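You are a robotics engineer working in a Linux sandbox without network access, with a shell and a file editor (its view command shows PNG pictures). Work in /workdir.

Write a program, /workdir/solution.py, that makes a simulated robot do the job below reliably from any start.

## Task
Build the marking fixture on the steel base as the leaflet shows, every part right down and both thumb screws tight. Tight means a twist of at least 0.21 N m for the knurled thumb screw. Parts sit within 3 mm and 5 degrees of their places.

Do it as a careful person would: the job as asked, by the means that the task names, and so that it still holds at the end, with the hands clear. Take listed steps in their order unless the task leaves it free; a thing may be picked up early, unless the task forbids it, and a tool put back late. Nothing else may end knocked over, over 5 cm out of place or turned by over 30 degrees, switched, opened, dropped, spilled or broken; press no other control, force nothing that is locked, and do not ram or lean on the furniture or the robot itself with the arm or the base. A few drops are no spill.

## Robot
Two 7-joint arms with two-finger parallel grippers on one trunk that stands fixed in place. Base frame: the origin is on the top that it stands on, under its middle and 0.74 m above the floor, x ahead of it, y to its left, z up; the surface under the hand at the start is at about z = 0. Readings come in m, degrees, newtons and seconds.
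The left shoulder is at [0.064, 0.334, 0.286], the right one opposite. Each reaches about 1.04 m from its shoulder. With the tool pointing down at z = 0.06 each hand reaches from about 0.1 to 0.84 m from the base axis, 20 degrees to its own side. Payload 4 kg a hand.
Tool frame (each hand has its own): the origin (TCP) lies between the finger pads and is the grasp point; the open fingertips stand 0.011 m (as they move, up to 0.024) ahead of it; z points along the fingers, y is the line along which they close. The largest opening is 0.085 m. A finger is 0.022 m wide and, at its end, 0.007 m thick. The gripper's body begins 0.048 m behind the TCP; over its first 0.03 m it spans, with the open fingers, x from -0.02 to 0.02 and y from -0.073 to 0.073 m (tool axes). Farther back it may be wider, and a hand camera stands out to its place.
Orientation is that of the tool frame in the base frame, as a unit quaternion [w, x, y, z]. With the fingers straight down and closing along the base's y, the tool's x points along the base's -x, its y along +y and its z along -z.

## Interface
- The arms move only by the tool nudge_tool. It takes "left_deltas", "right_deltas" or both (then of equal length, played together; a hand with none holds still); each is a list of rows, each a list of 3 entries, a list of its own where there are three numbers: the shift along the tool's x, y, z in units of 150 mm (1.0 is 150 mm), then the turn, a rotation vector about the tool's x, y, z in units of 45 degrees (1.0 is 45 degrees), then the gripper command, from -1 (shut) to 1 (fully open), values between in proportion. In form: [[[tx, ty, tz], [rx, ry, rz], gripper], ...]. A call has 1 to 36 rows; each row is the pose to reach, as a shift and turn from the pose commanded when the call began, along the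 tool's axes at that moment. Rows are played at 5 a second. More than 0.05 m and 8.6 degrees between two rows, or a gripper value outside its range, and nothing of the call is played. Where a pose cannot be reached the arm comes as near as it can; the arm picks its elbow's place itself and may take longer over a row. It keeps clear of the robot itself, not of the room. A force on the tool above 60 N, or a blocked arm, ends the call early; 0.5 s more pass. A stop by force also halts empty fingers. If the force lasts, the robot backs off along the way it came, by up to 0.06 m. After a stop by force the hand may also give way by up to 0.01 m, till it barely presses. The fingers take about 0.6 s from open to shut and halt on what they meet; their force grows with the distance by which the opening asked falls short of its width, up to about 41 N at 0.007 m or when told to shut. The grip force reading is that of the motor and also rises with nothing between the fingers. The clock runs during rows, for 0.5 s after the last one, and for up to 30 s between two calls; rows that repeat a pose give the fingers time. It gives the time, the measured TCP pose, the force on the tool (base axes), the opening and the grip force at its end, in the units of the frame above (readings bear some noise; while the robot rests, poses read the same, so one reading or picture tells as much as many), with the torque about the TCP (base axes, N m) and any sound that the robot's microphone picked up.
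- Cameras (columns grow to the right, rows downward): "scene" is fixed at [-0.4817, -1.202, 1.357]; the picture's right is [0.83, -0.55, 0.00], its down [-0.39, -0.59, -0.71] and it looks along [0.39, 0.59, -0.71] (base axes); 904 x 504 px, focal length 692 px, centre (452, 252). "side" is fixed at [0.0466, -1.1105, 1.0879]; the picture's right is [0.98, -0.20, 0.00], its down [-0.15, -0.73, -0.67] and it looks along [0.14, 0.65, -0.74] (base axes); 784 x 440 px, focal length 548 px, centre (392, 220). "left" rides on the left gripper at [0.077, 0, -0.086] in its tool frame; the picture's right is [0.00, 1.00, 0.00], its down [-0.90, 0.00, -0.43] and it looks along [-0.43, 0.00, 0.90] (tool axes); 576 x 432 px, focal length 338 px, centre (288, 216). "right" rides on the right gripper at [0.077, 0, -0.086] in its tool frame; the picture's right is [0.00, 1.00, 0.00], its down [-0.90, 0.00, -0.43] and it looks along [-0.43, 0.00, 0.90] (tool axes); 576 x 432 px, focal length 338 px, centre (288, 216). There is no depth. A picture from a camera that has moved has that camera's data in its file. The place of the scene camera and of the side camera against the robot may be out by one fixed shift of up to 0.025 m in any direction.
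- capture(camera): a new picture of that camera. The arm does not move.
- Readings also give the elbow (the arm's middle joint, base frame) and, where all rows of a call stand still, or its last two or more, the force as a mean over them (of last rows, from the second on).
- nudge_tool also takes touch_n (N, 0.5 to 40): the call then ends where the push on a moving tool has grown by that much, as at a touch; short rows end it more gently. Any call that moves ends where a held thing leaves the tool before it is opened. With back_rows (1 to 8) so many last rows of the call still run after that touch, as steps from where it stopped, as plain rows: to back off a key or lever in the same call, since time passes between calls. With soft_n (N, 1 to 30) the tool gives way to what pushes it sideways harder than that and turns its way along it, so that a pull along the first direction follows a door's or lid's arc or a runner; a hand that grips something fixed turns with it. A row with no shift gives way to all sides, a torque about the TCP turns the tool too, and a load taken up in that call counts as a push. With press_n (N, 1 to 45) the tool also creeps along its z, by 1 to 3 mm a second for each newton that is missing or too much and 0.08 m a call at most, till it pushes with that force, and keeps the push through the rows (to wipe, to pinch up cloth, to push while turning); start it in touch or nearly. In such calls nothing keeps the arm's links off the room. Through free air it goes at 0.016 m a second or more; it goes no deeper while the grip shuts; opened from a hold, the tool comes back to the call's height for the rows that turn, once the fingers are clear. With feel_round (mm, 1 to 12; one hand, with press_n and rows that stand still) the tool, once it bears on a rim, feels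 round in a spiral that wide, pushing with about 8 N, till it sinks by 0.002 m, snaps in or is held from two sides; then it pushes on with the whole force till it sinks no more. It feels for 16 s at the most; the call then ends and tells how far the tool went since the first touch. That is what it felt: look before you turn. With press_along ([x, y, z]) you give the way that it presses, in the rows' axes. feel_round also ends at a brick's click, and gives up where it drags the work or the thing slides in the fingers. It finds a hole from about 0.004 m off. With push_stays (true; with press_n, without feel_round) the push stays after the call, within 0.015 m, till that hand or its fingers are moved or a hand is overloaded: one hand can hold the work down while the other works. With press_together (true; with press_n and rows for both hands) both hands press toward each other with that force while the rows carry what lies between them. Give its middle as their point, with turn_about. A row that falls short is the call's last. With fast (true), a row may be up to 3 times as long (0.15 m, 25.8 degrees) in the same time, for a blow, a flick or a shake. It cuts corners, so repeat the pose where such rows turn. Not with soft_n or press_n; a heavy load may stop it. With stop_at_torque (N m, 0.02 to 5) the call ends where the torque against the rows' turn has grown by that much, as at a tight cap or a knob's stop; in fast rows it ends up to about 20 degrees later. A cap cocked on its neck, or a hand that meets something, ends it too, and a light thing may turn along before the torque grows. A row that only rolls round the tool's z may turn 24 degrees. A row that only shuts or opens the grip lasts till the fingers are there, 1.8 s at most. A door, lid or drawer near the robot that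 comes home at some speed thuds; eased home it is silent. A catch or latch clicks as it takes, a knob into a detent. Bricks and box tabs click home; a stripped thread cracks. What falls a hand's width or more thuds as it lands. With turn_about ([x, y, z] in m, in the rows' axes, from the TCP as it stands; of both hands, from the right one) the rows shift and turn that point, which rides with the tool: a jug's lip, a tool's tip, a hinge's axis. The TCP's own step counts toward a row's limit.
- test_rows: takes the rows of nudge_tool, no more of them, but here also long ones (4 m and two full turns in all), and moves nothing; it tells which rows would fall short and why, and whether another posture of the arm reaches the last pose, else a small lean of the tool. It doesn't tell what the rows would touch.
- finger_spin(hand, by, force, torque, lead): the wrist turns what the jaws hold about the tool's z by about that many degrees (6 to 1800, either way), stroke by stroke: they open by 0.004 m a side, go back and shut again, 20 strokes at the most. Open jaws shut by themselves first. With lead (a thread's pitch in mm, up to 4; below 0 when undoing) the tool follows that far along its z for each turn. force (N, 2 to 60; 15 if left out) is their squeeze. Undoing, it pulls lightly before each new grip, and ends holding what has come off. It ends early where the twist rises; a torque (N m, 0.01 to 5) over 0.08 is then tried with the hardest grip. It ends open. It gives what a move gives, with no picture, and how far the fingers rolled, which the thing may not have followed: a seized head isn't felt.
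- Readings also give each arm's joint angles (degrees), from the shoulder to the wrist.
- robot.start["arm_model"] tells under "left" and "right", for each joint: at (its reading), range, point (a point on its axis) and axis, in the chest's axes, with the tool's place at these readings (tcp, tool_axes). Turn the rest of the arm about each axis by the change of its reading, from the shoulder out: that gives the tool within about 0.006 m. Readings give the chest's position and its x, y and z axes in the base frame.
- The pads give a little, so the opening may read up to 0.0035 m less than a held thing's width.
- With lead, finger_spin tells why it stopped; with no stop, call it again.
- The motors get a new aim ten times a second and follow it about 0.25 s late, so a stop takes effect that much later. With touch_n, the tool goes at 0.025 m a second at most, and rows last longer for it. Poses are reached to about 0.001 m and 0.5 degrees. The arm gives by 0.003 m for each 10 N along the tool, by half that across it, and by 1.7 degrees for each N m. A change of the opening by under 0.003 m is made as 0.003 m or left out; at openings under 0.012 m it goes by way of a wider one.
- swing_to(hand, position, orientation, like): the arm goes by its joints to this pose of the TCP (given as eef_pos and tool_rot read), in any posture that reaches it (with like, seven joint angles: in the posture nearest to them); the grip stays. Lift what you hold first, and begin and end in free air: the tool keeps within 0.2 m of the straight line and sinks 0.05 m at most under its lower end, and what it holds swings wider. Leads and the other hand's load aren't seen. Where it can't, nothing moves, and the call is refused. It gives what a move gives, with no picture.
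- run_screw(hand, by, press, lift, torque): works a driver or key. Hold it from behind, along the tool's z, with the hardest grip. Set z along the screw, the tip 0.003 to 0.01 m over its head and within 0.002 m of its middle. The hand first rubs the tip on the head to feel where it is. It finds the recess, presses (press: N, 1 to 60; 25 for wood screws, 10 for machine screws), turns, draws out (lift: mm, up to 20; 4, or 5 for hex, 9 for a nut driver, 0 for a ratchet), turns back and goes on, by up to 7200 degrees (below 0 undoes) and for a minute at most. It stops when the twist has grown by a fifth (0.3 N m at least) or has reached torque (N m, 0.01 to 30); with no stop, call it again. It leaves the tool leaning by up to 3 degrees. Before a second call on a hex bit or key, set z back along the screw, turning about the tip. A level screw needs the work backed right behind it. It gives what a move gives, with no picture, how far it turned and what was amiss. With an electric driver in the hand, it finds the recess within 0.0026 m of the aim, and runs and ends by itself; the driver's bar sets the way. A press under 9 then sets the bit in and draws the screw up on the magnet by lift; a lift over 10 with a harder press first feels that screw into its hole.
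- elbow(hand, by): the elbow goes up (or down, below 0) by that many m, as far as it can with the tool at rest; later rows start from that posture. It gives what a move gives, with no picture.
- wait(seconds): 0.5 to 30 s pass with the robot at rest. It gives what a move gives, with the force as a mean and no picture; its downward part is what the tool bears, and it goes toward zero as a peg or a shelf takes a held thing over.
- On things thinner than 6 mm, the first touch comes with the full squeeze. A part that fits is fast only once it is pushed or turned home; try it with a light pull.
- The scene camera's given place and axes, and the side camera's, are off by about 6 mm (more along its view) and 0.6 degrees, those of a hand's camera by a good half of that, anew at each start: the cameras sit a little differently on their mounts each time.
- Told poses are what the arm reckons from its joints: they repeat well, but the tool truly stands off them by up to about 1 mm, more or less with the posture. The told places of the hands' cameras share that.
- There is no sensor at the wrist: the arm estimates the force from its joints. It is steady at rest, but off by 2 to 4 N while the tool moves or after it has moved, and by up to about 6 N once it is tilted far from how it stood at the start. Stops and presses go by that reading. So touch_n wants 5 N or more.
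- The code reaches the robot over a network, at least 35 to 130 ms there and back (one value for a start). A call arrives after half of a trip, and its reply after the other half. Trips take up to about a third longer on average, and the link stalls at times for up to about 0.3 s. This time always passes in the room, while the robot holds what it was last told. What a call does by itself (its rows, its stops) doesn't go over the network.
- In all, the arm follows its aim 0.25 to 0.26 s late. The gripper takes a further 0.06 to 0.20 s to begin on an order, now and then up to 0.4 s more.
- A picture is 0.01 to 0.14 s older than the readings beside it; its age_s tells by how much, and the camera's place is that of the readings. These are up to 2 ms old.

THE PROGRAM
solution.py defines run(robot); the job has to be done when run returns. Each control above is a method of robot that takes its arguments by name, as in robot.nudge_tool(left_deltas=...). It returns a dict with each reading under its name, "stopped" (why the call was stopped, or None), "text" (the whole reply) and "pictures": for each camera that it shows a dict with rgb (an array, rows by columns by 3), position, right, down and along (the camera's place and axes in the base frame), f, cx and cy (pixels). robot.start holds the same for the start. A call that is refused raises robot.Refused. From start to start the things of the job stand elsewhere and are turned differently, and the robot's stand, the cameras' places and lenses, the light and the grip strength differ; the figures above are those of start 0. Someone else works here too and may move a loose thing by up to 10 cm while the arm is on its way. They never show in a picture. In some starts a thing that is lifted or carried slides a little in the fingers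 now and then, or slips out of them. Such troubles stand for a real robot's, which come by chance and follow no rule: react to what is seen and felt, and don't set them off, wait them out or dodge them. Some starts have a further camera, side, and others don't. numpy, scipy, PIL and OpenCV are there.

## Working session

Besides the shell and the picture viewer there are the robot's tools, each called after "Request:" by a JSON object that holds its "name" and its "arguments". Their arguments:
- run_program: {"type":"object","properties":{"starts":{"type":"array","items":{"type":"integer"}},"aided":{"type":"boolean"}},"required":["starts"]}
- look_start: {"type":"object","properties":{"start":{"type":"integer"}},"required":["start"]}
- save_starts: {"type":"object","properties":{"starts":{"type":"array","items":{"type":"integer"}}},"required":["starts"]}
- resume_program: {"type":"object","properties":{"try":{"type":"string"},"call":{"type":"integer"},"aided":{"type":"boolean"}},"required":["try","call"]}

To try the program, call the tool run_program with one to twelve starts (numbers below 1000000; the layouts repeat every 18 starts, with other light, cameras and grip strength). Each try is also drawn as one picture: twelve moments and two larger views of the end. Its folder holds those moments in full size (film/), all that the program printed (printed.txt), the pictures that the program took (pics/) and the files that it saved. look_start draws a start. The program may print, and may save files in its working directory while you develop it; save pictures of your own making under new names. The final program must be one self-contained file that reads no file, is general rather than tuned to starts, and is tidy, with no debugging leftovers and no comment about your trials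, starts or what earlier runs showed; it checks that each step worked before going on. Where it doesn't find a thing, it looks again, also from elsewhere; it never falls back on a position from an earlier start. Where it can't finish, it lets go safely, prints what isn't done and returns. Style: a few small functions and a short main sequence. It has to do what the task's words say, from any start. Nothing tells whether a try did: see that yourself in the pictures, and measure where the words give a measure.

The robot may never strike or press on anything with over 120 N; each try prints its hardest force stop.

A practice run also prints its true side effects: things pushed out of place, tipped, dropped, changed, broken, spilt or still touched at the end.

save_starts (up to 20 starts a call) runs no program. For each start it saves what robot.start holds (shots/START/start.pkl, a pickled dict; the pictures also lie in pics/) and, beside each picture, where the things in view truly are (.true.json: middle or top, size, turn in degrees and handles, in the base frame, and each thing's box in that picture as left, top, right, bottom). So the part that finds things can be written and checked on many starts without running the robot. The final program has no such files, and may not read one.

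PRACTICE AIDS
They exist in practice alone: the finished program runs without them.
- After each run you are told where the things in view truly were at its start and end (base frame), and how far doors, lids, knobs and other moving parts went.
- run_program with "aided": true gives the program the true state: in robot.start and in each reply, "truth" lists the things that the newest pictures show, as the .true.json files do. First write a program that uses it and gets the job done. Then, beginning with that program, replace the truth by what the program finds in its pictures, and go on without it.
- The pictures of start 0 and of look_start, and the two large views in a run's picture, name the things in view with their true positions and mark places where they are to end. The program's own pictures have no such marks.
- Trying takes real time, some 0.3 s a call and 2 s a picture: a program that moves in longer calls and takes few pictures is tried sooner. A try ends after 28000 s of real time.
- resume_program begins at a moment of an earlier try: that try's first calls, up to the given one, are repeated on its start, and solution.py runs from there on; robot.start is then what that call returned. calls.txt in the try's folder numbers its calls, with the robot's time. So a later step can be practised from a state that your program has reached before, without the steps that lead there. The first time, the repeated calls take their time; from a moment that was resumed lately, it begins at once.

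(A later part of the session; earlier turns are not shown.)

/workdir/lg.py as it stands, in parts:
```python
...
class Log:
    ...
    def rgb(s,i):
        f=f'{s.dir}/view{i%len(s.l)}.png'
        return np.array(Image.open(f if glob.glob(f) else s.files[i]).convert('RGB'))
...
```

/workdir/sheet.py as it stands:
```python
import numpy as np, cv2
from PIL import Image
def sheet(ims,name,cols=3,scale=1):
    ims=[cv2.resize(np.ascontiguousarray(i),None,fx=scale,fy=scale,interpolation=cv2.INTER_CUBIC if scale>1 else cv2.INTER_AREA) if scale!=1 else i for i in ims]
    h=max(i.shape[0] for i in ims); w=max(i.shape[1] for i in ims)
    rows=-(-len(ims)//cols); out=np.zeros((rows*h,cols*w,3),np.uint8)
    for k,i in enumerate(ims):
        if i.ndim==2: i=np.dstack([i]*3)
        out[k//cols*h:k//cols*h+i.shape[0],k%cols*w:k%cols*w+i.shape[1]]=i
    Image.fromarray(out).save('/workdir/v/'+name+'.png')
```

Request:
{"name": "run_program", "arguments": {"starts": [77,78,79,80,81,82,83,84,85,86,87,88], "aided": true}}

```text
start 77: the program ran to its end; ended at 2637 s after 891 calls; force stops 0; side effects: none; picture: runs/039_start77/film.png
truly, at the start (base frame, m): blue nest plate middle [0.382, 0.222, 0.017], turned -1.0 degrees; dowel pin middle [0.536, -0.257, 0.015], turned 16.0 degrees; grooved post middle [0.457, -0.33, 0.046], turned -90.0 degrees; dowel pin middle [0.151, -0.286, 0.015], turned -106.0 degrees; grooved post middle [0.457, -0.39, 0.046], turned 90.0 degrees; round spigot middle [0.12, 0.225, 0.011], turned 28.0 degrees; brass stop pin middle [0.445, 0.127, 0.019], turned 104.0 degrees; round spigot middle [0.577, 0.298, 0.011], turned -90.0 degrees; brass stop pin middle [0.338, 0.287, 0.019], turned -79.0 degrees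; round spigot middle [0.173, 0.359, 0.011], turned 139.0 degrees; brass stop pin middle [0.481, 0.13, 0.019], turned 69.0 degrees; orange beam shield middle [0.362, -0.216, 0.049], turned -72.0 degrees; knurled thumb screw middle [0.598, -0.343, 0.014], turned 64.0 degrees; knurled thumb screw middle [0.337, -0.503, 0.014], turned 91.0 degrees; shield rest middle [0.362, -0.216, 0.01], turned -72.0 degrees; screw block middle [0.377, -0.36, 0.008], turned -90.0 degrees
truly, at the end (base frame, m): blue nest plate middle [0.264, -0.005, 0.023], turned -90.0 degrees; dowel pin middle [0.25, -0.113, 0.018], turned -89.0 degrees; grooved post middle [0.337, -0.125, 0.046], turned 90.0 degrees; dowel pin middle [0.25, 0.103, 0.018], turned 79.0 degrees; grooved post middle [0.337, 0.115, 0.046], turned -90.0 degrees; round spigot middle [0.264, 0.065, 0.029], turned 39.0 degrees; brass stop pin middle [0.284, 0.036, 0.037], turned -157.0 degrees; round spigot middle [0.264, -0.005, 0.029], turned 32.0 degrees; brass stop pin middle [0.283, -0.104, 0.037], turned 91.0 degrees; round spigot middle [0.263, -0.075, 0.029], turned -110.0 degrees; brass stop pin middle [0.284, -0.034, 0.037], turned 23.0 degrees; orange beam shield middle [0.337, -0.006, 0.073], turned 0.0 degrees; knurled thumb screw middle [0.264, -0.14, 0.032], turned 166.0 degrees; knurled thumb screw middle [0.264, 0.13, 0.032], turned 31.0 degrees
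END [t2637 v169 cpu241] [] ['DROP screw', 'aside screw', 'DROP spigot', 'aside spigot', 'DROP pin', 'aside pin', 'DROP post', 'aside post', 'DROP shield', 'drag', 'drag']

start 78: the program ran to its end; ended at 1518 s after 545 calls; force stops 0; side effects: none; picture: runs/039_start78/film.png
truly, at the start (base frame, m): blue nest plate middle [0.291, 0.2, 0.017], turned -4.0 degrees; dowel pin middle [0.171, -0.176, 0.015], turned -167.0 degrees; grooved post middle [0.457, -0.38, 0.046], turned -90.0 degrees; dowel pin middle [0.242, -0.356, 0.015], turned -89.0 degrees; grooved post middle [0.457, -0.44, 0.046], turned 90.0 degrees; round spigot middle [0.175, 0.373, 0.011], turned 52.0 degrees; brass stop pin middle [0.534, 0.079, 0.019], turned -143.0 degrees; round spigot middle [0.517, 0.38, 0.017], turned -115.0 degrees; brass stop pin middle [0.447, 0.453, 0.019], turned 107.0 degrees; round spigot middle [0.261, 0.368, 0.011], turned -60.0 degrees; brass stop pin middle [0.449, -0.041, 0.019], turned -151.0 degrees; orange beam shield middle [0.382, -0.279, 0.049], turned -91.0 degrees; knurled thumb screw middle [0.401, -0.349, 0.018], turned 89.0 degrees; knurled thumb screw middle [0.555, -0.477, 0.014], turned 85.0 degrees; fixture leaflet middle [0.636, -0.164, 0.133], turned -87.0 degrees; shield rest middle [0.382, -0.279, 0.01], turned -91.0 degrees
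truly, at the end (base frame, m): blue nest plate middle [0.298, 0.159, 0.005], turned -9.0 degrees; dowel pin middle [0.25, -0.163, 0.018], turned -131.0 degrees; grooved post middle [0.457, -0.38, 0.046], turned -90.0 degrees; dowel pin middle [0.25, 0.053, 0.018], turned 33.0 degrees; grooved post middle [0.457, -0.44, 0.046], turned 90.0 degrees; round spigot middle [0.174, 0.374, 0.011], turned 55.0 degrees; brass stop pin middle [0.534, 0.079, 0.019], turned -143.0 degrees; round spigot middle [0.517, 0.38, 0.017], turned -115.0 degrees; brass stop pin middle [0.447, 0.453, 0.019], turned 107.0 degrees; round spigot middle [0.263, 0.369, 0.011], turned -69.0 degrees; brass stop pin middle [0.449, -0.041, 0.019], turned -151.0 degrees; orange beam shield middle [0.382, -0.279, 0.049], turned -91.0 degrees; knurled thumb screw middle [0.401, -0.349, 0.018], turned 89.0 degrees; knurled thumb screw middle [0.555, -0.477, 0.014], turned 85.0 degrees
END [t1518 v98 cpu286] ['nest plate'] ['DROP plate', 'drag', 'drag', 'drag', 'drag', 'drag', 'drag', 'drag', 'drag', 'drag', 'drag', 'drag', 'drag', 'drag', 'drag', 'drag', 'drag', 'drag', 'drag', 'drag']

start 79: the program ran to its end; ended at 2782 s after 1000 calls; force stops 0; side effects: none; picture: runs/039_start79/film.png
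truly, at the start (base frame, m): blue nest plate middle [0.405, 0.07, 0.017], turned -2.0 degrees; dowel pin middle [0.454, -0.402, 0.015], turned -147.0 degrees; grooved post middle [0.385, -0.464, 0.046], turned -85.0 degrees; dowel pin middle [0.396, -0.61, 0.015], turned -48.0 degrees; grooved post middle [0.39, -0.524, 0.046], turned 95.0 degrees; round spigot middle [0.092, 0.216, 0.011], turned 136.0 degrees; brass stop pin middle [0.106, 0.01, 0.019], turned 178.0 degrees; round spigot middle [0.462, -0.102, 0.011], turned -134.0 degrees; brass stop pin middle [0.431, 0.136, 0.019], turned -65.0 degrees; round spigot middle [0.322, 0.35, 0.011], turned -20.0 degrees; brass stop pin middle [0.403, -0.047, 0.019], turned -115.0 degrees; orange beam shield middle [0.303, -0.384, 0.049], turned -96.0 degrees; knurled thumb screw middle [0.473, -0.538, 0.014], turned 50.0 degrees; knurled thumb screw middle [0.568, -0.521, 0.014], turned 20.0 degrees; plate rest middle [0.405, 0.07, 0.006], turned -92.0 degrees; screw block middle [0.307, -0.501, 0.008], turned -85.0 degrees
truly, at the end (base frame, m): blue nest plate middle [0.264, -0.154, 0.023], turned -90.0 degrees; dowel pin middle [0.25, -0.263, 0.018], turned -169.0 degrees; grooved post middle [0.385, -0.464, 0.046], turned -85.0 degrees; dowel pin middle [0.25, -0.047, 0.018], turned 59.0 degrees; grooved post middle [0.39, -0.524, 0.046], turned 95.0 degrees; round spigot middle [0.264, -0.155, 0.029], turned -116.0 degrees; brass stop pin middle [0.051, -0.021, 0.006], turned 1.0 degrees; round spigot middle [0.264, -0.085, 0.029], turned 7.0 degrees; brass stop pin middle [0.284, -0.183, 0.037], turned 153.0 degrees; round spigot middle [0.264, -0.224, 0.029], turned 71.0 degrees; brass stop pin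 middle [0.284, -0.114, 0.037], turned -55.0 degrees; orange beam shield middle [0.303, -0.384, 0.049], turned -96.0 degrees; knurled thumb screw middle [0.264, -0.29, 0.032], turned 128.0 degrees; knurled thumb screw middle [0.264, -0.02, 0.032], turned 44.0 degrees
truly, parts that move: brown mailer left inner wall turns from 90 (shut) to 0 (open) degrees: 0 at the start, 0 to 0 on the way, 0 at the end
END [t2782 v240 cpu231] ['brass pin'] ['DROP dowel', 'aside dowel', 'DROP plate', 'DROP pin']

start 80: the program ran to its end; ended at 1409 s after 495 calls; force stops 0; side effects: none; picture: runs/039_start80/film.png
truly, at the start (base frame, m): blue nest plate middle [0.406, 0.279, 0.017], turned -3.0 degrees; dowel pin middle [0.497, -0.38, 0.015], turned 180.0 degrees; grooved post middle [0.441, -0.276, 0.046], turned -89.0 degrees; dowel pin middle [0.435, -0.425, 0.015], turned -118.0 degrees; grooved post middle [0.442, -0.336, 0.046], turned 91.0 degrees; round spigot middle [0.323, 0.555, 0.011], turned -17.0 degrees; brass stop pin middle [0.224, 0.528, 0.019], turned -3.0 degrees; round spigot middle [0.164, 0.395, 0.011], turned -156.0 degrees; brass stop pin middle [0.287, 0.35, 0.019], turned 168.0 degrees; round spigot middle [0.575, 0.402, 0.011], turned 85.0 degrees; brass stop pin middle [0.516, 0.075, 0.019], turned 106.0 degrees; orange beam shield middle [0.369, -0.181, 0.049], turned -74.0 degrees; knurled thumb screw middle [0.213, -0.304, 0.014], turned -177.0 degrees; knurled thumb screw middle [0.378, -0.432, 0.014], turned 157.0 degrees; shield rest middle [0.369, -0.181, 0.01], turned -74.0 degrees; spigot block middle [0.377, 0.427, 0.008], turned -90.0 degrees
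truly, at the end (base frame, m): blue nest plate middle [0.406, 0.279, 0.017], turned -3.0 degrees; dowel pin middle [0.362, -0.142, 0.006], turned -46.0 degrees; grooved post middle [0.441, -0.276, 0.046], turned -89.0 degrees; dowel pin middle [0.25, 0.153, 0.018], turned 152.0 degrees; grooved post middle [0.442, -0.336, 0.046], turned 91.0 degrees; round spigot middle [0.323, 0.555, 0.011], turned -17.0 degrees; brass stop pin middle [0.224, 0.528, 0.019], turned -3.0 degrees; round spigot middle [0.164, 0.395, 0.011], turned -156.0 degrees; brass stop pin middle [0.287, 0.35, 0.019], turned 168.0 degrees; round spigot middle [0.575, 0.402, 0.011], turned 85.0 degrees; brass stop pin middle [0.516, 0.075, 0.019], turned 106.0 degrees; orange beam shield middle [0.369, -0.181, 0.049], turned -74.0 degrees; knurled thumb screw middle [0.213, -0.304, 0.014], turned -177.0 degrees; knurled thumb screw middle [0.378, -0.432, 0.014], turned 157.0 degrees
END [t1409 v148 cpu240] ['dowel'] ['DROP dowel']

start 81: the program ran to its end; ended at 3427 s after 1169 calls; force stops 0; side effects: none; picture: runs/039_start81/film.png
truly, at the start (base frame, m): blue nest plate middle [0.43, 0.192, 0.017], turned 7.0 degrees; dowel pin middle [0.574, -0.35, 0.015], turned 94.0 degrees; grooved post middle [0.434, -0.417, 0.046], turned -100.0 degrees; dowel pin middle [0.467, -0.066, 0.015], turned 164.0 degrees; grooved post middle [0.424, -0.476, 0.046], turned 80.0 degrees; round spigot middle [0.176, 0.276, 0.011], turned -65.0 degrees; brass stop pin middle [0.38, 0.463, 0.019], turned -57.0 degrees; round spigot middle [0.268, 0.437, 0.011], turned -178.0 degrees; brass stop pin middle [0.52, 0.291, 0.019], turned -151.0 degrees; round spigot middle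 [0.521, 0.453, 0.011], turned -65.0 degrees; brass stop pin middle [0.649, 0.314, 0.019], turned -14.0 degrees; orange beam shield middle [0.293, -0.281, 0.049], turned -90.0 degrees; knurled thumb screw middle [0.356, -0.403, 0.024], turned -100.0 degrees; knurled thumb screw middle [0.319, -0.491, 0.018], turned -78.0 degrees; fixture leaflet middle [0.643, -0.103, 0.133], turned -93.0 degrees; spigot block middle [0.377, 0.327, 0.008], turned -90.0 degrees
truly, at the end (base frame, m): blue nest plate middle [0.264, -0.056, 0.023], turned -90.0 degrees; dowel pin middle [0.25, 0.053, 0.018], turned 93.0 degrees; grooved post middle [0.337, 0.065, 0.046], turned -90.0 degrees; dowel pin middle [0.25, -0.163, 0.018], turned 78.0 degrees; grooved post middle [0.337, -0.175, 0.046], turned 90.0 degrees; round spigot middle [0.264, 0.014, 0.029], turned 53.0 degrees; brass stop pin middle [0.283, -0.155, 0.037], turned -47.0 degrees; round spigot middle [0.264, -0.055, 0.029], turned -99.0 degrees; brass stop pin middle [0.284, -0.015, 0.037], turned -151.0 degrees; round spigot middle [0.263, -0.125, 0.029], turned -146.0 degrees; brass stop pin middle [0.284, -0.085, 0.037], turned -29.0 degrees; orange beam shield middle [0.337, -0.054, 0.073], turned 180.0 degrees; knurled thumb screw middle [0.264, 0.08, 0.032], turned -28.0 degrees; knurled thumb screw middle [0.264, -0.19, 0.032], turned 94.0 degrees
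END [t3427 v257 cpu378] [] ['aside dowel', 'aside dowel', 'DROP plate', 'DROP screw', 'aside screw', 'drag', 'aside screw', 'DROP spigot', 'DROP pin']

start 82: the program ran to its end; ended at 2930 s after 950 calls; force stops 0; side effects: none; picture: runs/039_start82/film.png
truly, at the start (base frame, m): blue nest plate middle [0.361, 0.195, 0.017], turned 0.0 degrees; dowel pin middle [0.273, -0.348, 0.015], turned -20.0 degrees; grooved post middle [0.377, -0.415, 0.046], turned -75.0 degrees; dowel pin middle [0.183, -0.191, 0.015], turned 7.0 degrees; grooved post middle [0.392, -0.473, 0.046], turned 105.0 degrees; round spigot middle [0.366, 0.399, 0.013], turned 163.0 degrees; brass stop pin middle [0.376, 0.11, 0.019], turned 155.0 degrees; round spigot middle [0.091, 0.227, 0.011], turned 127.0 degrees; brass stop pin middle [0.462, -0.07, 0.019], turned -73.0 degrees; round spigot middle [0.519, 0.085, 0.011], turned -19.0 degrees; brass stop pin middle [0.488, -0.035, 0.019], turned -69.0 degrees; orange beam shield middle [0.382, -0.267, 0.049], turned -79.0 degrees; knurled thumb screw middle [0.557, -0.358, 0.014], turned -101.0 degrees; knurled thumb screw middle [0.487, -0.431, 0.014], turned 131.0 degrees; plate rest middle [0.361, 0.195, 0.006], turned -90.0 degrees; spigot block middle [0.377, 0.327, 0.008], turned -90.0 degrees
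truly, at the end (base frame, m): blue nest plate middle [0.264, -0.054, 0.023], turned -90.0 degrees; dowel pin middle [0.25, -0.163, 0.018], turned 123.0 degrees; grooved post middle [0.337, -0.175, 0.046], turned 90.0 degrees; grooved post middle [0.337, 0.065, 0.046], turned -90.0 degrees; round spigot middle [0.264, -0.125, 0.029], turned 18.0 degrees; brass stop pin middle [0.284, -0.013, 0.037], turned 155.0 degrees; round spigot middle [0.263, -0.054, 0.029], turned -64.0 degrees; brass stop pin middle [0.284, -0.084, 0.037], turned 111.0 degrees; round spigot middle [0.263, 0.015, 0.029], turned 116.0 degrees; brass stop pin middle [0.284, -0.154, 0.037], turned 6.0 degrees; orange beam shield middle [0.337, -0.054, 0.073], turned 0.0 degrees; knurled thumb screw middle [0.264, 0.08, 0.032], turned 96.0 degrees; knurled thumb screw middle [0.264, -0.19, 0.032], turned -22.0 degrees
END [t2930 v187 cpu332] [] ['DROP dowel', 'aside dowel', 'DROP screw', 'DROP spigot', 'aside spigot', 'aside spigot', 'DROP pin', 'aside pin', 'aside pin', 'DROP post', 'DROP shield']

start 83: the program ran to its end; ended at 2994 s after 1006 calls; force stops 0; side effects: fixture shield was dropped, not set down; fixture screw0 was dropped, not set down; fixture post1 was dropped, not set down; picture: runs/039_start83/film.png
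truly, at the start (base frame, m): blue nest plate middle [0.338, 0.167, 0.017], turned 2.0 degrees; dowel pin middle [0.142, -0.341, 0.015], turned -116.0 degrees; grooved post middle [0.404, -0.479, 0.046], turned -109.0 degrees; dowel pin middle [0.431, -0.251, 0.015], turned 126.0 degrees; grooved post middle [0.384, -0.536, 0.046], turned 71.0 degrees; round spigot middle [0.04, 0.199, 0.011], turned -144.0 degrees; brass stop pin middle [0.102, 0.26, 0.019], turned -59.0 degrees; round spigot middle [0.561, 0.252, 0.011], turned -158.0 degrees; brass stop pin middle [0.362, 0.349, 0.019], turned 167.0 degrees; round spigot middle [0.375, 0.03, 0.011], turned -168.0 degrees; brass stop pin middle [0.35, 0.407, 0.019], turned -114.0 degrees; orange beam shield middle [0.301, -0.333, 0.049], turned -92.0 degrees; knurled thumb screw middle [0.471, -0.336, 0.014], turned 167.0 degrees; knurled thumb screw middle [0.486, -0.469, 0.014], turned 170.0 degrees; fixture leaflet middle [0.618, -0.157, 0.133], turned -92.0 degrees; plate rest middle [0.338, 0.167, 0.006], turned -88.0 degrees
truly, at the end (base frame, m): blue nest plate middle [0.214, -0.105, 0.023], turned -90.0 degrees; dowel pin middle [0.2, -0.213, 0.018], turned -164.0 degrees; grooved post middle [0.287, 0.015, 0.046], turned -90.0 degrees; dowel pin middle [0.2, 0.003, 0.018], turned -101.0 degrees; grooved post middle [0.287, -0.225, 0.046], turned 90.0 degrees; round spigot middle [0.214, -0.104, 0.029], turned -42.0 degrees; brass stop pin middle [0.234, -0.064, 0.037], turned -10.0 degrees; round spigot middle [0.214, -0.174, 0.029], turned 155.0 degrees; brass stop pin middle [0.234, -0.134, 0.037], turned -7.0 degrees; round spigot middle [0.213, -0.034, 0.029], turned 170.0 degrees; brass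 stop pin middle [0.234, -0.203, 0.037], turned 170.0 degrees; orange beam shield middle [0.287, -0.104, 0.073], turned 0.0 degrees; knurled thumb screw middle [0.214, -0.24, 0.032], turned 76.0 degrees; knurled thumb screw middle [0.214, 0.03, 0.032], turned 104.0 degrees
END [t2994 v204 cpu296] [] ['aside dowel', 'DROP dowel', 'aside dowel', 'DROP plate', 'aside screw', 'aside screw', 'DROP screw', 'aside screw', 'DROP post', 'DROP shield']

start 84: the program ran to its end; ended at 2346 s after 729 calls; force stops 0; side effects: none; picture: runs/039_start84/film.png
truly, at the start (base frame, m): blue nest plate middle [0.401, 0.192, 0.017], turned 2.0 degrees; dowel pin middle [0.442, -0.209, 0.015], turned 1.0 degrees; grooved post middle [0.352, -0.394, 0.046], turned -84.0 degrees; dowel pin middle [0.158, -0.123, 0.015], turned -83.0 degrees; grooved post middle [0.359, -0.454, 0.046], turned 96.0 degrees; round spigot middle [0.312, 0.392, 0.012], turned 147.0 degrees; brass stop pin middle [0.134, 0.076, 0.019], turned -71.0 degrees; round spigot middle [0.164, 0.384, 0.011], turned -47.0 degrees; brass stop pin middle [0.578, 0.35, 0.019], turned -51.0 degrees; round spigot middle [0.395, 0.474, 0.011], turned -159.0 degrees; brass stop pin middle [0.46, 0.039, 0.019], turned 47.0 degrees; orange beam shield middle [0.265, -0.286, 0.049], turned -80.0 degrees; knurled thumb screw middle [0.478, -0.428, 0.014], turned 99.0 degrees; knurled thumb screw middle [0.545, -0.449, 0.014], turned 150.0 degrees; fixture leaflet middle [0.631, -0.104, 0.133], turned -94.0 degrees; spigot block middle [0.379, 0.317, 0.008], turned -91.0 degrees
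truly, at the end (base frame, m): blue nest plate middle [0.264, -0.056, 0.023], turned -90.0 degrees; dowel pin middle [0.25, 0.053, 0.018], turned -79.0 degrees; grooved post middle [0.337, -0.175, 0.046], turned 90.0 degrees; dowel pin middle [0.25, -0.163, 0.018], turned 34.0 degrees; grooved post middle [0.337, 0.065, 0.046], turned -90.0 degrees; round spigot middle [0.264, -0.056, 0.029], turned 13.0 degrees; brass stop pin middle [0.284, -0.085, 0.037], turned 34.0 degrees; round spigot middle [0.264, 0.015, 0.029], turned -123.0 degrees; brass stop pin middle [0.284, -0.155, 0.037], turned -31.0 degrees; round spigot middle [0.264, -0.125, 0.029], turned 8.0 degrees; brass stop pin middle [0.284, -0.014, 0.037], turned -180.0 degrees; orange beam shield middle [0.337, -0.054, 0.073], turned -180.0 degrees; knurled thumb screw middle [0.264, -0.19, 0.032], turned 81.0 degrees; knurled thumb screw middle [0.264, 0.08, 0.032], turned 61.0 degrees
END [t2346 v146 cpu213] [] ['aside screw', 'DROP pin', 'aside pin', 'aside pin', 'DROP shield']

start 85: the program ran to its end; ended at 2764 s after 911 calls; force stops 0; side effects: none; picture: runs/039_start85/film.png
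truly, at the start (base frame, m): blue nest plate middle [0.353, 0.345, 0.017], turned 0.0 degrees; dowel pin middle [0.401, -0.37, 0.015], turned 56.0 degrees; grooved post middle [0.473, -0.231, 0.046], turned -95.0 degrees; dowel pin middle [0.207, -0.361, 0.015], turned 142.0 degrees; grooved post middle [0.468, -0.291, 0.046], turned 85.0 degrees; round spigot middle [0.112, 0.515, 0.011], turned 31.0 degrees; brass stop pin middle [0.363, 0.215, 0.019], turned -37.0 degrees; round spigot middle [0.558, 0.447, 0.011], turned -160.0 degrees; brass stop pin middle [0.34, 0.402, 0.019], turned 33.0 degrees; round spigot middle [0.427, 0.182, 0.011], turned 154.0 degrees; brass stop pin middle [0.486, 0.224, 0.019], turned 156.0 degrees; orange beam shield middle [0.355, -0.134, 0.049], turned -83.0 degrees; knurled thumb screw middle [0.073, -0.172, 0.014], turned -68.0 degrees; knurled thumb screw middle [0.235, -0.3, 0.014], turned 121.0 degrees; plate rest middle [0.353, 0.345, 0.006], turned -90.0 degrees; shield rest middle [0.355, -0.134, 0.01], turned -83.0 degrees
truly, at the end (base frame, m): blue nest plate middle [0.214, 0.095, 0.023], turned -90.0 degrees; dowel pin middle [0.2, -0.013, 0.018], turned 101.0 degrees; grooved post middle [0.287, -0.025, 0.046], turned 90.0 degrees; dowel pin middle [0.2, 0.203, 0.018], turned 29.0 degrees; grooved post middle [0.287, 0.215, 0.046], turned -90.0 degrees; round spigot middle [0.214, 0.026, 0.029], turned 12.0 degrees; brass stop pin middle [0.234, 0.137, 0.037], turned 23.0 degrees; round spigot middle [0.214, 0.095, 0.029], turned 11.0 degrees; brass stop pin middle [0.233, -0.003, 0.037], turned 67.0 degrees; round spigot middle [0.214, 0.165, 0.029], turned -125.0 degrees; brass stop pin middle [0.234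, 0.066, 0.037], turned 128.0 degrees; orange beam shield middle [0.287, 0.095, 0.073], turned 0.0 degrees; knurled thumb screw middle [0.214, -0.04, 0.032], turned 161.0 degrees; knurled thumb screw middle [0.214, 0.23, 0.032], turned 122.0 degrees
END [t2764 v188 cpu269] [] ['DROP dowel', 'aside dowel', 'DROP plate', 'DROP screw', 'aside screw', 'DROP pin', 'drag', 'aside pin']

start 86: the program ran to its end; ended at 2259 s after 725 calls; force stops 0; side effects: none; picture: runs/039_start86/film.png
truly, at the start (base frame, m): blue nest plate middle [0.403, 0.308, 0.017], turned 0.0 degrees; dowel pin middle [0.41, -0.394, 0.015], turned -39.0 degrees; grooved post middle [0.455, -0.274, 0.046], turned -90.0 degrees; dowel pin middle [0.176, -0.167, 0.015], turned -128.0 degrees; grooved post middle [0.455, -0.334, 0.046], turned 90.0 degrees; round spigot middle [0.46, 0.137, 0.011], turned 93.0 degrees; brass stop pin middle [0.235, 0.359, 0.006], turned 117.0 degrees; round spigot middle [0.188, 0.49, 0.011], turned -109.0 degrees; brass stop pin middle [0.547, 0.502, 0.019], turned -123.0 degrees; round spigot middle [0.384, 0.226, 0.011], turned -114.0 degrees; brass stop pin middle [0.642, 0.319, 0.019], turned -46.0 degrees; orange beam shield middle [0.339, -0.193, 0.049], turned -88.0 degrees; knurled thumb screw middle [0.57, -0.351, 0.014], turned 52.0 degrees; knurled thumb screw middle [0.283, -0.42, 0.014], turned 30.0 degrees; shield rest middle [0.339, -0.193, 0.01], turned -88.0 degrees; plate rest middle [0.403, 0.308, 0.006], turned -90.0 degrees
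truly, at the end (base frame, m): blue nest plate middle [0.263, 0.046, 0.023], turned -90.0 degrees; dowel pin middle [0.25, 0.153, 0.018], turned 11.0 degrees; grooved post middle [0.337, -0.075, 0.046], turned 90.0 degrees; dowel pin middle [0.25, -0.063, 0.018], turned 78.0 degrees; grooved post middle [0.337, 0.165, 0.046], turned -90.0 degrees; round spigot middle [0.263, 0.046, 0.029], turned 47.0 degrees; brass stop pin middle [0.283, 0.017, 0.037], turned -134.0 degrees; round spigot middle [0.264, -0.024, 0.029], turned -56.0 degrees; brass stop pin middle [0.283, -0.053, 0.037], turned -52.0 degrees; round spigot middle [0.264, 0.115, 0.029], turned 116.0 degrees; brass stop pin middle [0.283, 0.087, 0.037], turned 132.0 degrees; orange beam shield middle [0.337, 0.044, 0.073], turned 0.0 degrees; knurled thumb screw middle [0.264, 0.18, 0.032], turned 50.0 degrees; knurled thumb screw middle [0.264, -0.09, 0.032], turned -80.0 degrees
END [t2259 v144 cpu160] [] ['DROP plate', 'aside screw', 'DROP screw', 'aside pin', 'DROP pin', 'aside pin', 'DROP shield']

start 87: the program ran to its end; ended at 1955 s after 626 calls; force stops 0; side effects: none; picture: runs/039_start87/film.png
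truly, at the start (base frame, m): blue nest plate middle [0.311, 0.349, 0.017], turned 2.0 degrees; dowel pin middle [0.546, -0.197, 0.015], turned 121.0 degrees; grooved post middle [0.393, -0.221, 0.046], turned -80.0 degrees; dowel pin middle [0.399, 0.042, 0.015], turned 91.0 degrees; grooved post middle [0.403, -0.28, 0.046], turned 100.0 degrees; round spigot middle [0.219, 0.598, 0.011], turned 33.0 degrees; brass stop pin middle [0.464, 0.286, 0.019], turned 173.0 degrees; round spigot middle [0.35, 0.618, 0.011], turned 10.0 degrees; brass stop pin middle [0.502, 0.247, 0.019], turned 94.0 degrees; round spigot middle [0.399, 0.155, 0.011], turned -138.0 degrees; brass stop pin middle [0.535, 0.491, 0.019], turned -44.0 degrees; orange beam shield middle [0.338, -0.14, 0.049], turned -92.0 degrees; knurled thumb screw middle [0.314, -0.235, 0.024], turned -80.0 degrees; knurled thumb screw middle [0.449, -0.393, 0.014], turned 57.0 degrees; fixture leaflet middle [0.63, 0.048, 0.133], turned -90.0 degrees; spigot block middle [0.327, 0.477, 0.008], turned -90.0 degrees
truly, at the end (base frame, m): blue nest plate middle [0.214, 0.094, 0.023], turned -90.0 degrees; dowel pin middle [0.2, 0.203, 0.018], turned 81.0 degrees; grooved post middle [0.287, -0.025, 0.046], turned 90.0 degrees; dowel pin middle [0.2, -0.013, 0.018], turned -102.0 degrees; grooved post middle [0.287, 0.215, 0.046], turned -90.0 degrees; round spigot middle [0.214, 0.094, 0.029], turned 133.0 degrees; brass stop pin middle [0.234, 0.065, 0.037], turned -28.0 degrees; round spigot middle [0.213, 0.025, 0.029], turned 130.0 degrees; brass stop pin middle [0.234, 0.135, 0.037], turned -75.0 degrees; round spigot middle [0.214, 0.164, 0.029], turned 46.0 degrees; brass stop pin middle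 [0.234, -0.005, 0.037], turned 179.0 degrees; orange beam shield middle [0.287, 0.095, 0.073], turned 180.0 degrees; knurled thumb screw middle [0.214, -0.04, 0.032], turned -7.0 degrees; knurled thumb screw middle [0.214, 0.23, 0.032], turned 67.0 degrees
END [t1955 v123 cpu137] [] ['DROP dowel', 'aside dowel', 'DROP pin', 'DROP shield']

start 88: the program ran to its end; ended at 4036 s after 1404 calls; force stops 0; side effects: none; picture: runs/039_start88/film.png
truly, at the start (base frame, m): blue nest plate middle [0.273, 0.255, 0.017], turned -3.0 degrees; dowel pin middle [0.059, -0.243, 0.015], turned 167.0 degrees; grooved post middle [0.41, -0.333, 0.046], turned -93.0 degrees; dowel pin middle [0.397, -0.447, 0.015], turned -18.0 degrees; grooved post middle [0.407, -0.393, 0.046], turned 87.0 degrees; round spigot middle [0.182, 0.474, 0.011], turned -137.0 degrees; brass stop pin middle [0.248, 0.504, 0.019], turned 7.0 degrees; round spigot middle [0.465, 0.524, 0.011], turned 39.0 degrees; brass stop pin middle [0.39, 0.189, 0.019], turned -148.0 degrees; round spigot middle [0.399, 0.052, 0.011], turned -172.0 degrees; brass stop pin middle [0.42, 0.463, 0.019], turned 144.0 degrees; orange beam shield middle [0.267, -0.226, 0.049], turned -91.0 degrees; knurled thumb screw middle [0.511, -0.4, 0.014], turned -180.0 degrees; knurled thumb screw middle [0.478, -0.482, 0.014], turned -30.0 degrees; fixture leaflet middle [0.595, 0.038, 0.133], turned -88.0 degrees; shield rest middle [0.267, -0.226, 0.01], turned -91.0 degrees
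truly, at the end (base frame, m): blue nest plate middle [0.214, -0.006, 0.023], turned -90.0 degrees; dowel pin middle [0.2, 0.103, 0.018], turned 11.0 degrees; grooved post middle [0.41, -0.333, 0.046], turned -93.0 degrees; dowel pin middle [0.2, -0.113, 0.018], turned 56.0 degrees; grooved post middle [0.407, -0.393, 0.046], turned 87.0 degrees; round spigot middle [0.214, -0.006, 0.029], turned -126.0 degrees; brass stop pin middle [0.373, 0.392, 0.035], turned -25.0 degrees; round spigot middle [0.213, -0.076, 0.029], turned -127.0 degrees; brass stop pin middle [0.235, 0.035, 0.037], turned -103.0 degrees; round spigot middle [0.214, 0.064, 0.029], turned 56.0 degrees; brass stop pin middle [0.234, -0.035, 0.037], turned 177.0 degrees; orange beam shield middle [0.267, -0.226, 0.049], turned -91.0 degrees; knurled thumb screw middle [0.214, 0.13, 0.032], turned -157.0 degrees; knurled thumb screw middle [0.214, -0.14, 0.032], turned -54.0 degrees
truly, parts that move: brown mailer left lid wing turns from 90 (shut) to 0 (open) degrees: 0 at the start, 0 to 0 on the way, 0 at the end; brown mailer left inner wall turns from 90 (shut) to 0 (open) degrees: 0 at the start, 0 to 0 on the way, 0 at the end
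END [t4036 v334 cpu374] ['brass pin'] ['DROP dowel', 'aside dowel', 'aside dowel', 'DROP plate', 'aside screw', 'aside screw', 'DROP screw', 'aside screw', 'DROP spigot', 'aside spigot', 'DROP pin', 'aside pin']
```

```bash
cd /workdir && sed -n '/STEP nest/,$p' runs/039_start78/trace.txt | cut -c1-200 | head -30; echo =====79; sed -n '/DEV DROP.*/,$p' runs/039_start79/trace.txt | sed -n '/STEP brass pin (-8, 41)/,$p' | cut -c1-200 | head -70
```

```text
STEP nest plate (-28, 0) [t393 v34 cpu72]
 update [t411 v37 cpu80] 3 new ['plate [290 200  18] t0 h87 r0.98']
 part plate [290 200  18] t0 h87 r0.98 err [-1.5  0.5  0.8] true t0 y-4.0
 move [t411 v37 cpu83] direct C1.47 right g1.25 c0.20/0.02 lean0/0
  hover 0.96 [ 1.8 -0.1 -0.1]
   SOUND ['heard: thud']
  DEV DROP at [0.264 0.143 0.267]
nest plate: dev drop
  LOST at [0.265 0.143 0.246] from [0.291 0.2   0.013] 0.0
 lead plate [264 143   5] t0 h0 r0.00
 update [t481 v41 cpu91] 3 new ['plate [275 178   5] t0 h76 r0.93', 'post [192 348  53] t6 h154 r0.59']
 update [t501 v44 cpu99] 3 new ['plate [275 178   5] t0 h76 r1.02'] doubt ['post [192 348  53] t6 h154 r0.11']
 part plate [275 178   5] t0 h76 r1.02 err [-2.   0.6  0.3] true t0 y-14.0
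  DRAG right [0.275 0.178 0.034] [ 0.035 -0.02   0.   ]
 update [t567 v47 cpu107] 3 new ['plate [305 162   5] t0 h75 r1.03'] doubt ['post [192 348  53] t6 h154 r0.09']
 part plate [305 162   5] t0 h75 r1.03 err [-2.   0.3  0.1] true t0 y-15.0
  DRAG left [0.305 0.162 0.034] [-0.04  0.    0.  ]
 update [t608 v50 cpu116] 3 new ['plate [288 163   5] t0 h76 r1.01'] doubt ['post [192 348  53] t6 h154 r0.11']
 part plate [288 163   5] t0 h76 r1.01 err [-1.9 -0.   0.4] true t0 y-14.0
  DRAG left [0.288 0.163 0.034] [ 0.039 -0.01   0.   ]
 update [t659 v53 cpu126] 3 new ['plate [312 157   5] t0 h77 r1.01'] doubt ['post [192 348  53] t6 h154 r0.10']
 part plate [312 157   5] t0 h77 r1.01 err [-1.7  0.7  0.2] true t0 y-13.0
  DRAG left [0.312 0.157 0.034] [-0.039  0.01   0.   ]
 update [t707 v56 cpu135] 3 new ['plate [285 164   6] t0 h77 r1.01'] doubt ['post [192 348  53] t6 h154 r0.12']
 part plate [285 164   6] t0 h77 r1.01 err [-2.1  0.5  0.7] true t0 y-14.0
  DRAG left [0.285 0.164 0.035] [-0.04  0.    0.  ]
 update [t752 v59 cpu145] 3 new ['plate [261 165   6] t0 h79 r0.84'] doubt ['post [192 348  53] t6 h154 r0.29']
 part plate [261 165   6] t0 h79 r0.84 err [-1.8  0.3  0.8] true t0 y-12.0
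  DRAG right [0.261 0.165 0.035] [ 0.039 -0.01   0.   ]
 update [t808 v62 cpu158] 3 new ['plate [289 159   5] t0 h79 r1.01', 'screw [199 425  14] t90 h56 r0.55'] doubt ['shield [ 379 -278   47] t0 h-91 r0.51', 'screw [ 400 -349   18] t105 h-90 r0.05']
=====79
STEP brass pin (-8, 41) [t1650 v101 cpu156]
 update [t1671 v104 cpu157] 3 new ['pin [403 -46  19] t0 h-0 r0.89']
 part pin [403 -46  19] t0 h-0 r0.89 err [-0.4  1.2 -0. ] true t0 y-115.0
 move [t1671 v104 cpu164] direct C0.72 right g0.60 c0.03/0.09 lean5/5
  hover 0.79 [ 0.9 -1.5 -0.2]
  press {'feel_round': 4} [-0.   1.8 -0.4] [-0.1  1.1  2.8] ank and bears again, or is held from two sides
  seated 2 0.81 0 [-0.6  0.4  0.7]
 done err [-0.2 -1.1  0.5] true t0 y-55.0
STEP brass pin (-8, -29) [t1735 v107 cpu165]
 update [t1767 v110 cpu167] 3 new ['pin [105  11  19] t0 h-0 r0.90']
 part pin [105  11  19] t0 h-0 r0.90 err [-0.6  1.  -0. ] true t0 y178.0
 move [t1767 v110 cpu169] direct C0.84 right g0.60 c0.06/0.18 lean5/5
  hover 0.65 [-0.1 -2.2 -0.1]
   SOUND ['heard: thud']
  DEV DROP at [ 0.215 -0.078  0.158]
brass pin: dev drop
  LOST at [ 0.215 -0.078  0.112] from [ 0.105  0.009 -0.   ] 0.0
 lead pin [216 -79  19] t0 h0 r0.00
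 update [t1836 v114 cpu171] 3 new []
 update [t1902 v126 cpu176] 12 new []
 lead pin [425 133  19] t21 h-121 r0.36
 update [t1934 v129 cpu178] 3 new []
 update [t1966 v132 cpu181] 3 new ['pin [430 137  19] t0 h0 r0.84']
 part pin [430 137  19] t0 h0 r0.84 err [-1.   0.6 -0. ] true t0 y-65.0
 move [t1966 v132 cpu187] direct C0.88 left g0.67 c0.01/0.19 lean0/0
  hover 0.73 [ 0.   0.1 -0.1]
  press {'feel_round': 4} [ 3.2 -3.7 -0.9] [-0.5 -0.7  4.2] 
  seated 2 0.72 0 [-0.5  3.1 -1.1]
 done err [-0.6 -2.1  0.6] true t0 y153.0
STEP brass pin (-8, -99) [t2045 v135 cpu188]
 update [t2110 v147 cpu191] 12 new []
 update [t2182 v159 cpu195] 12 new []
   POSTURE [ 20.   1. -40. 117. -10.  52. -12.] [ 59.  -0.  -1. 118. -10.  53. -12.]
 update [t2257 v171 cpu199] 12 new []
   REFUSED True [ -2.  -5. -16. 102.   1. 102.  80.] [-33. -25. -23. 139.   2.  67. -31.]
   REFUSED False [-18. -15. -19. 120.   2.  84.  25.] [-33. -25. -23. 139.   2.  67. -31.]
 update [t2352 v183 cpu203] 12 new []
 update [t2448 v195 cpu209] 12 new []
 lead pin [ 57 -23  15] t64 h67 r0.37
 update [t2481 v198 cpu210] 3 new []
 update [t2551 v210 cpu216] 12 new []
 lead pin [ 58 -23  17] t126 h74 r0.42
 update [t2579 v213 cpu217] 3 new []
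 update [t2666 v225 cpu226] 12 new []
 update [t2749 v237 cpu230] 12 new []
 lead pin [ 391 -376   20] t29 h-39 r0.34
 update [t2772 v240 cpu231] 3 new []
FAILED no brass pin is to be seen
Not finished: no brass pin is to be seen
END [t2782 v240 cpu231]
```

```bash
cd /workdir && echo =====80; sed -n '/DEV DROP.*/,$p' runs/039_start80/trace.txt | cut -c1-200 | head -50; echo =====88; sed -n '/STEP brass pin (-8, 41)/,$p' runs/039_start88/trace.txt | cut -c1-200 | head -80; cat lg.py
```

```text
=====80
  DEV DROP at [ 0.334 -0.103  0.158]
dowel: dev drop
  LOST at [ 0.334 -0.103  0.116] from [ 0.497 -0.38   0.   ] 0.0
 lead dowel [ 333 -103   15] t0 h0 r0.00
 update [t376 v35 cpu60] 3 new []
 lead dowel [ 359 -138   15] t0 h0 r0.46
 update [t406 v38 cpu65] 3 new []
 lead dowel [ 289 -211   23] t180 h-180 r0.43
 update [t433 v41 cpu70] 3 new []
 lead dowel [ 357 -141   15] t27 h-149 r0.40
 update [t462 v44 cpu74] 3 new []
 update [t533 v56 cpu85] 12 new []
 lead dowel [ 277 -216   19] t143 h180 r0.48
 update [t566 v59 cpu90] 3 new []
 lead dowel [ 355 -143   16] t21 h-153 r0.51
 update [t590 v62 cpu97] 3 new []
 lead dowel [ 278 -221   10] t90 h-69 r0.50
 update [t629 v65 cpu103] 3 new ['dowel [ 361 -143    8] t90 h131 r0.63']
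 update [t660 v68 cpu109] 3 new []
 lead dowel [ 280 -224   15] t32 h44 r0.47
 update [t689 v71 cpu115] 3 new []
 lead dowel [ 355 -143   16] t20 h-165 r0.43
 update [t722 v74 cpu120] 3 new []
 lead dowel [ 223 -301   26] t90 h139 r0.43
 update [t752 v77 cpu124] 3 new []
 lead dowel [ 472 -278   18] t180 h180 r0.42
 update [t776 v80 cpu131] 3 new []
 update [t858 v92 cpu142] 12 new []
 lead dowel [ 96 285  15] t0 h-0 r0.46
 update [t901 v94 cpu144] 2 new []
 lead dowel [ 267 -202   11] t65 h22 r0.42
 update [t918 v97 cpu151] 3 new ['dowel [ 359 -140   10] t70 h-154 r0.61']
 update [t952 v100 cpu156] 3 new []
 lead dowel [ 280 -214   18] t52 h-5 r0.42
 update [t979 v103 cpu163] 3 new []
 lead dowel [ 357 -149   16] t0 h-0 r0.45
 update [t1001 v106 cpu167] 3 new ['dowel [ 358 -139   10] t71 h-161 r0.58']
 update [t1029 v109 cpu172] 3 new []
 lead dowel [ 461 -168   15] t180 h180 r0.42
 update [t1056 v112 cpu177] 3 new []
 lead dowel [ 361 -140    8] t90 h155 r0.46
 update [t1081 v115 cpu181] 3 new ['dowel [ 358 -137   13] t52 h-161 r0.59']
 update [t1118 v118 cpu187] 3 new []
 lead dowel [298 363  15] t0 h-0 r0.40
 update [t1157 v121 cpu192] 3 new []
 lead dowel [578 384  25] t0 h-0 r0.38
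 update [t1186 v124 cpu198] 3 new ['dowel [548 157   6] t90 h-174 r0.58']
 update [t1213 v127 cpu199] 3 new []
 lead dowel [ 272 -200   10] t90 h-71 r0.38
 update [t1243 v130 cpu206] 3 new []
=====88
STEP brass pin (-8, 41) [t2628 v175 cpu278]
 update [t2652 v178 cpu279] 3 new ['pin [390 188  19] t0 h-0 r0.84']
 part pin [390 188  19] t0 h-0 r0.84 err [ 0.3 -1.1 -0. ] true t0 y-148.0
 move [t2652 v178 cpu286] direct C0.71 left g0.60 c0.03/0.08 lean5/5
  hover 0.55 [-0.1 -0.1 -0.1]
  press {'feel_round': 4} [ 1.1 -0.7  0.1] [-0.9 -0.4  1. ] ank and bears again, or is held from two sides
  seated 2 0.67 0 [ 1.5 -2.3 -1.8]
 done err [-1.7  1.8  0.4] true t0 y-103.0
STEP brass pin (-8, -29) [t2721 v181 cpu287]
 update [t2749 v184 cpu290] 3 new ['pin [420 462  19] t0 h-0 r0.76']
 part pin [420 462  19] t0 h-0 r0.76 err [ 0.4 -1.2 -0. ] true t0 y144.0
 move [t2749 v184 cpu293] direct C0.73 left g0.60 c0.03/0.09 lean5/5
  hover 0.67 [-0.   0.1 -0.1]
  DEV DROP at [0.419 0.462 0.162]
   SOUND ['heard: thud']
brass pin: the brass pin is not in the hand
  LOST at [0.421 0.462 0.116] from [ 0.42   0.462 -0.   ] 0.0
 lead pin [419 462  19] t0 h0 r0.00
 update [t2809 v188 cpu299] 3 new []
 lead pin [460 499   7] t90 h18 r0.55
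 update [t2834 v191 cpu304] 3 new ['pin [461 501   7] t90 h64 r0.60']
 update [t2865 v194 cpu310] 3 new ['pin [461 500   6] t90 h64 r0.59']
 part pin [461 500   6] t90 h64 r0.59 err [ 1.3  0.5 -0.5] true t90 y65.0
 move [t2865 v194 cpu314] ASIDE C2.71 left g1.53 c0.38/0.79 lean30/60
  hover 0.47 [ 0.6 -1.8 -0.1]
   STOP set_down stopped in row 17 (left hand): the force on the tool changed by as much as was asked; the commanded pose now lies on the row's lin
 update [t2945 v198 cpu318] 3 new ['pin [572 427  19] t0 h0 r0.82']
 part pin [572 427  19] t0 h0 r0.82 err [ 0.7 -0.4 -0. ] true t0 y88.0
 move [t2945 v198 cpu320] direct C0.73 left g0.60 c0.03/0.10 lean5/5
  hover 0.59 [-0.1 -0.2 -0.1]
  press {'feel_round': 4} [-0.3  1.   0.4] [-8.9 -1.4  6.8] 
  seated 2 0.69 0 [ 0.7 -2.9 -1.3]
 done err [-0.6  1.8  0.3] true t0 y177.0
STEP brass pin (-8, -99) [t3012 v201 cpu321]
 update [t3044 v204 cpu323] 3 new ['pin [247 503  19] t0 h-0 r0.81']
 part pin [247 503  19] t0 h-0 r0.81 err [-0.6 -0.7 -0. ] true t0 y7.0
 move [t3044 v204 cpu326] direct C0.94 left g0.57 c0.13/0.25 lean15/15
  hover 0.61 [ 0.7  0.3 -0.1]
   STOP <genexpr> stopped (left hand): the held thing left the tool; the commanded pose is now the measured one
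   SOUND ['heard: thud']
   POSTURE [  14.   22.   16.  110.    4.   60. -144.] [  83.   41.   20.   79.   -7.   76. -153.]
brass pin: stopped (left hand): the held thing left the tool; the commanded pose is now the measured one
  LOST at [0.385 0.368 0.121] from [ 0.248  0.504 -0.   ] 0.0
 lead pin [389 365  19] t0 h0 r0.00
 update [t3110 v208 cpu328] 3 new []
 lead pin [374 286  21] t49 h111 r0.32
 update [t3139 v211 cpu332] 3 new []
 lead pin [373 390  35] t0 h-0 r0.53
 update [t3167 v214 cpu334] 3 new []
 lead pin [196 248  16] t49 h-21 r0.44
 update [t3199 v217 cpu336] 3 new []
 update [t3275 v229 cpu339] 12 new []
 lead pin [388 398  32] t51 h-159 r0.53
 update [t3307 v232 cpu340] 3 new []
 lead pin [183 283   9] t90 h-166 r0.35
 update [t3328 v235 cpu341] 3 new []
 update [t3411 v247 cpu345] 12 new []
 lead pin [373 391  35] t0 h0 r0.49
 update [t3447 v250 cpu347] 3 new []
 update [t3525 v262 cpu352] 12 new []
 lead pin [373 391  35] t0 h-0 r0.55
 update [t3558 v265 cpu353] 3 new []
 update [t3634 v277 cpu356] 12 new []
 update [t3718 v289 cpu359] 12 new []
 update [t3793 v301 cpu365] 12 new []
 lead pin [ 436 -377   15] t117 h-66 r0.38
 update [t3813 v304 cpu366] 3 new []
 lead pin [ 436 -330   12] t116 h48 r0.34
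 update [t3838 v307 cpu366] 3 new []
 lead pin [192 269  23] t31 h40 r0.32
   REFUSED True [  -8.   22.   -1.  116.   -4.   42. -110.] [  0. -30.   0.  55.   0.  95.   0.]
 update [t3870 v310 cpu367] 3 new []
 update [t3938 v322 cpu372] 12 new []
 update [t4026 v334 cpu374] 12 new []
FAILED no brass pin is to be seen
Not finished: no brass pin is to be seen
END [t4036 v334 cpu374]
from dv import *
import glob,json,io
from PIL import Image
K={k.name:k for k in (BASE,)+LARGE+SMALL}
NAME={PLATE:'blue nest',SHIELD:'orange',DOWEL:'dowel',SCREW:'knurled',SPIGOT:'round sp',PIN:'brass',POST:'grooved',SCREW_BLOCK:'screw block',SPIGOT_BLOCK:'spigot block',LEAFLET:'fixture'}
def centre(t):
    s=t.kind.solid; lo=(s.frames[:,2,3]-s.halves[:,2]).min(); hi=(s.frames[:,2,3]+s.halves[:,2]).max()
    return (t.frame@[0,0,(lo+hi)/2,1])[:3]
class Log:
    def __init__(s,run):
        s.dir=(glob.glob(f'/workdir/runs/{run}')+glob.glob(f'/workdir/runs/{run}*'))[0]; s.l=pickle.load(open(s.dir+'/log.pkl','rb'))
        s.files=[f for f in sorted(glob.glob(s.dir+'/pics/*.png'),key=lambda f:int(f.split('/')[-1].split('_')[0])) if not f.split('/')[-1].startswith('000')]
        r=R(); r.start=s.l[0].get('start') or pickle.load(open(f"/workdir/data/survey{int(s.dir.split('start')[1])%18}.pkl",'rb'))['start']; s.robot=r
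        s.arms={}
        for side in('left','right'):
            a=s.arms[side]=Arm(r,side); last=[x for x in s.l if x['side']==side][-1]; a.mount_error=last['mount']; a.base=last['base']
    def rgb(s,i):
        f=f'{s.dir}/view{i%len(s.l)}.png'
        return np.array(Image.open(f if glob.glob(f) else s.files[i]).convert('RGB'))
    def view(s,i): x=s.l[i]; return View(dict(x['pic'],rgb=s.rgb(i)),s.arms[x['side']],x['balls'].astype(float))
    def things(s,i): return [Thing(K[n],f,r,m) for n,f,r,m in s.l[i]['things']]
    def bench(s,i):
        b=Bench(s.robot); b.arms=list(s.arms.values()); b.things=s.things(i); b.middle=b.things[0].middle()*(1,1,0); b.rests={K[k]:Solid(f,h,np.zeros(len(f),bool)) for k,(f,h) in s.l[i]['rests'].items()}
        b.bases={a:a.base for a in b.arms}; x=s.l[i]; a=s.arms[x['side']]; a.angles=x['angles']; a.tool=x['tool']; a.width=x['width']; b.other(a).angles=x['other']
        return b
    def show(s,ids,name='t',cols=3,scale=1):
        ims=[]
        for i in ids:
            im=s.rgb(i); cv2.putText(im,f"{i} {s.l[i]['tag'][0]} t{s.l[i]['t']:.0f} {s.l[i]['side'][0]}",(5,20),0,0.6,(255,255,0),2); ims.append(im)
        sheet(ims,name,cols,scale)
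    def groups(s,tag='close_up'):
        out=[]
        for i,x in enumerate(s.l):
            if tag in x['tag']:
                if out and out[-1][-1]==i-1 and len(out[-1])<3: out[-1].append(i)
                else: out.append([i])
        return out
if __name__=='__main__': Log(sys.argv[1]).show(list(map(int,sys.argv[2:])),scale=0.7)
```

```bash
cd /workdir && cat dv.py && python - <<'EOF'
from lg import *
L=Log('039_start78'); a=[L.rgb(i) for i in (41,42,43)]
L=Log('039_start79'); a+=[L.rgb(i) for i in (195,196,197)]
L=Log('039_start80'); a+=[L.rgb(i) for i in (65,66,67)]
L=Log('039_start88'); a+=[L.rgb(i) for i in (211,212,213)]
sheet(a,'t',3,1)
EOF
```

```text
"""offline harness"""
import pickle,time,sys
from sheet import sheet
for f in ('a_geometry','b_arm','c_things','d_vision','e_bench','f_grips'): exec(compile(open(f'/workdir/src/{f}.py').read(),f,'exec'))
np.set_printoptions(precision=4,suppress=True,linewidth=170)
class R: pass
def balls_of(arm,angles,tool,width):
    m,r,t=arm.links(angles[None]); hb=hand_balls(width)
    return np.vstack([np.c_[m[0],r],np.c_[apply(tool if tool is not None else t[0],hb[:,:3]),hb[:,3]]])
def load(L):
    d=pickle.load(open(f'/workdir/data/survey{L}.pkl','rb')); r=R(); r.start=d['start']
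    arms={s:Arm(r,s) for s in('left','right')}
    views=[]
    for v in d['views']:
        a=arms[v['side']]; o=arms['left' if v['side']=='right' else 'right']
        views.append(View(v['pic'],a,np.vstack([balls_of(a,v['angles'],v['tool'],v['width']),balls_of(o,v['other'],None,OPEN)])))
    return arms,views,d['truth']
def draw(view,things,scene=Solid(),k=2,crop=None):
    im=np.clip(view.rgb*(0.6+0.4*view.telling[...,None]/255),0,255).astype('u1'); im=cv2.resize(im,None,fx=k,fy=k,interpolation=cv2.INTER_CUBIC)
    for t in things:
        p,_=(t.kind.solid+t.kind.marks).at(t.frame).edges(view.eye); p=p[view.sees(p,scene+t.solid())]
        for u in view.project(p)[0]: cv2.circle(im,((u+0.5)*k-0.5).round().astype(int).tolist(),1,(255,0,0),-1)
    if crop is not None:
        u,d=view.project(crop[0][None]); r=int(k*view.focal*crop[1]/d[0]); im=cv2.resize(cv2.getRectSubPix(im,(2*r,2*r),tuple(map(float,(u[0]+0.5)*k))),(400,400),interpolation=cv2.INTER_AREA)
    return im
def logviews(run,L):
    import glob
    l=pickle.load(open(glob.glob(f'/workdir/runs/{run}*')[0]+'/log.pkl','rb')); cl,cr,_=pickle.load(open(f'/workdir/data/found{L}.pkl','rb'))
    arms={}
    for s,c in (('left',cl),('right',cr)): arms[s]=R(); arms[s].mount_error=c[1]; arms[s].base=c[0]; arms[s].bench_tint=np.array([-.265,-.16,4.9])
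    return [View(x['pic'],arms[x['side']],x['balls']) for x in l],l
def rectify(view,frame,xr,yr,res=0.1,gain=1.0):
    X,Y=np.meshgrid(np.arange(*xr,res),np.arange(yr[1],yr[0],-res)); P=apply(frame,np.stack([X,Y,0*X],-1)*MM)
    im=(255*(view.sample(P,view.rgb)[0]/255)**gain).clip(0,255).astype('u1')
    for x in range(int(np.ceil(xr[0]/5))*5,xr[1],5): im[::6 if x else 2,int((x-xr[0])/res)]=(255,0,0)
    for y in range(int(np.ceil(yr[0]/5+.01))*5,yr[1],5): im[min(int((yr[1]-y)/res),len(im)-1),::6 if y else 2]=(255,0,0)
    return im
```

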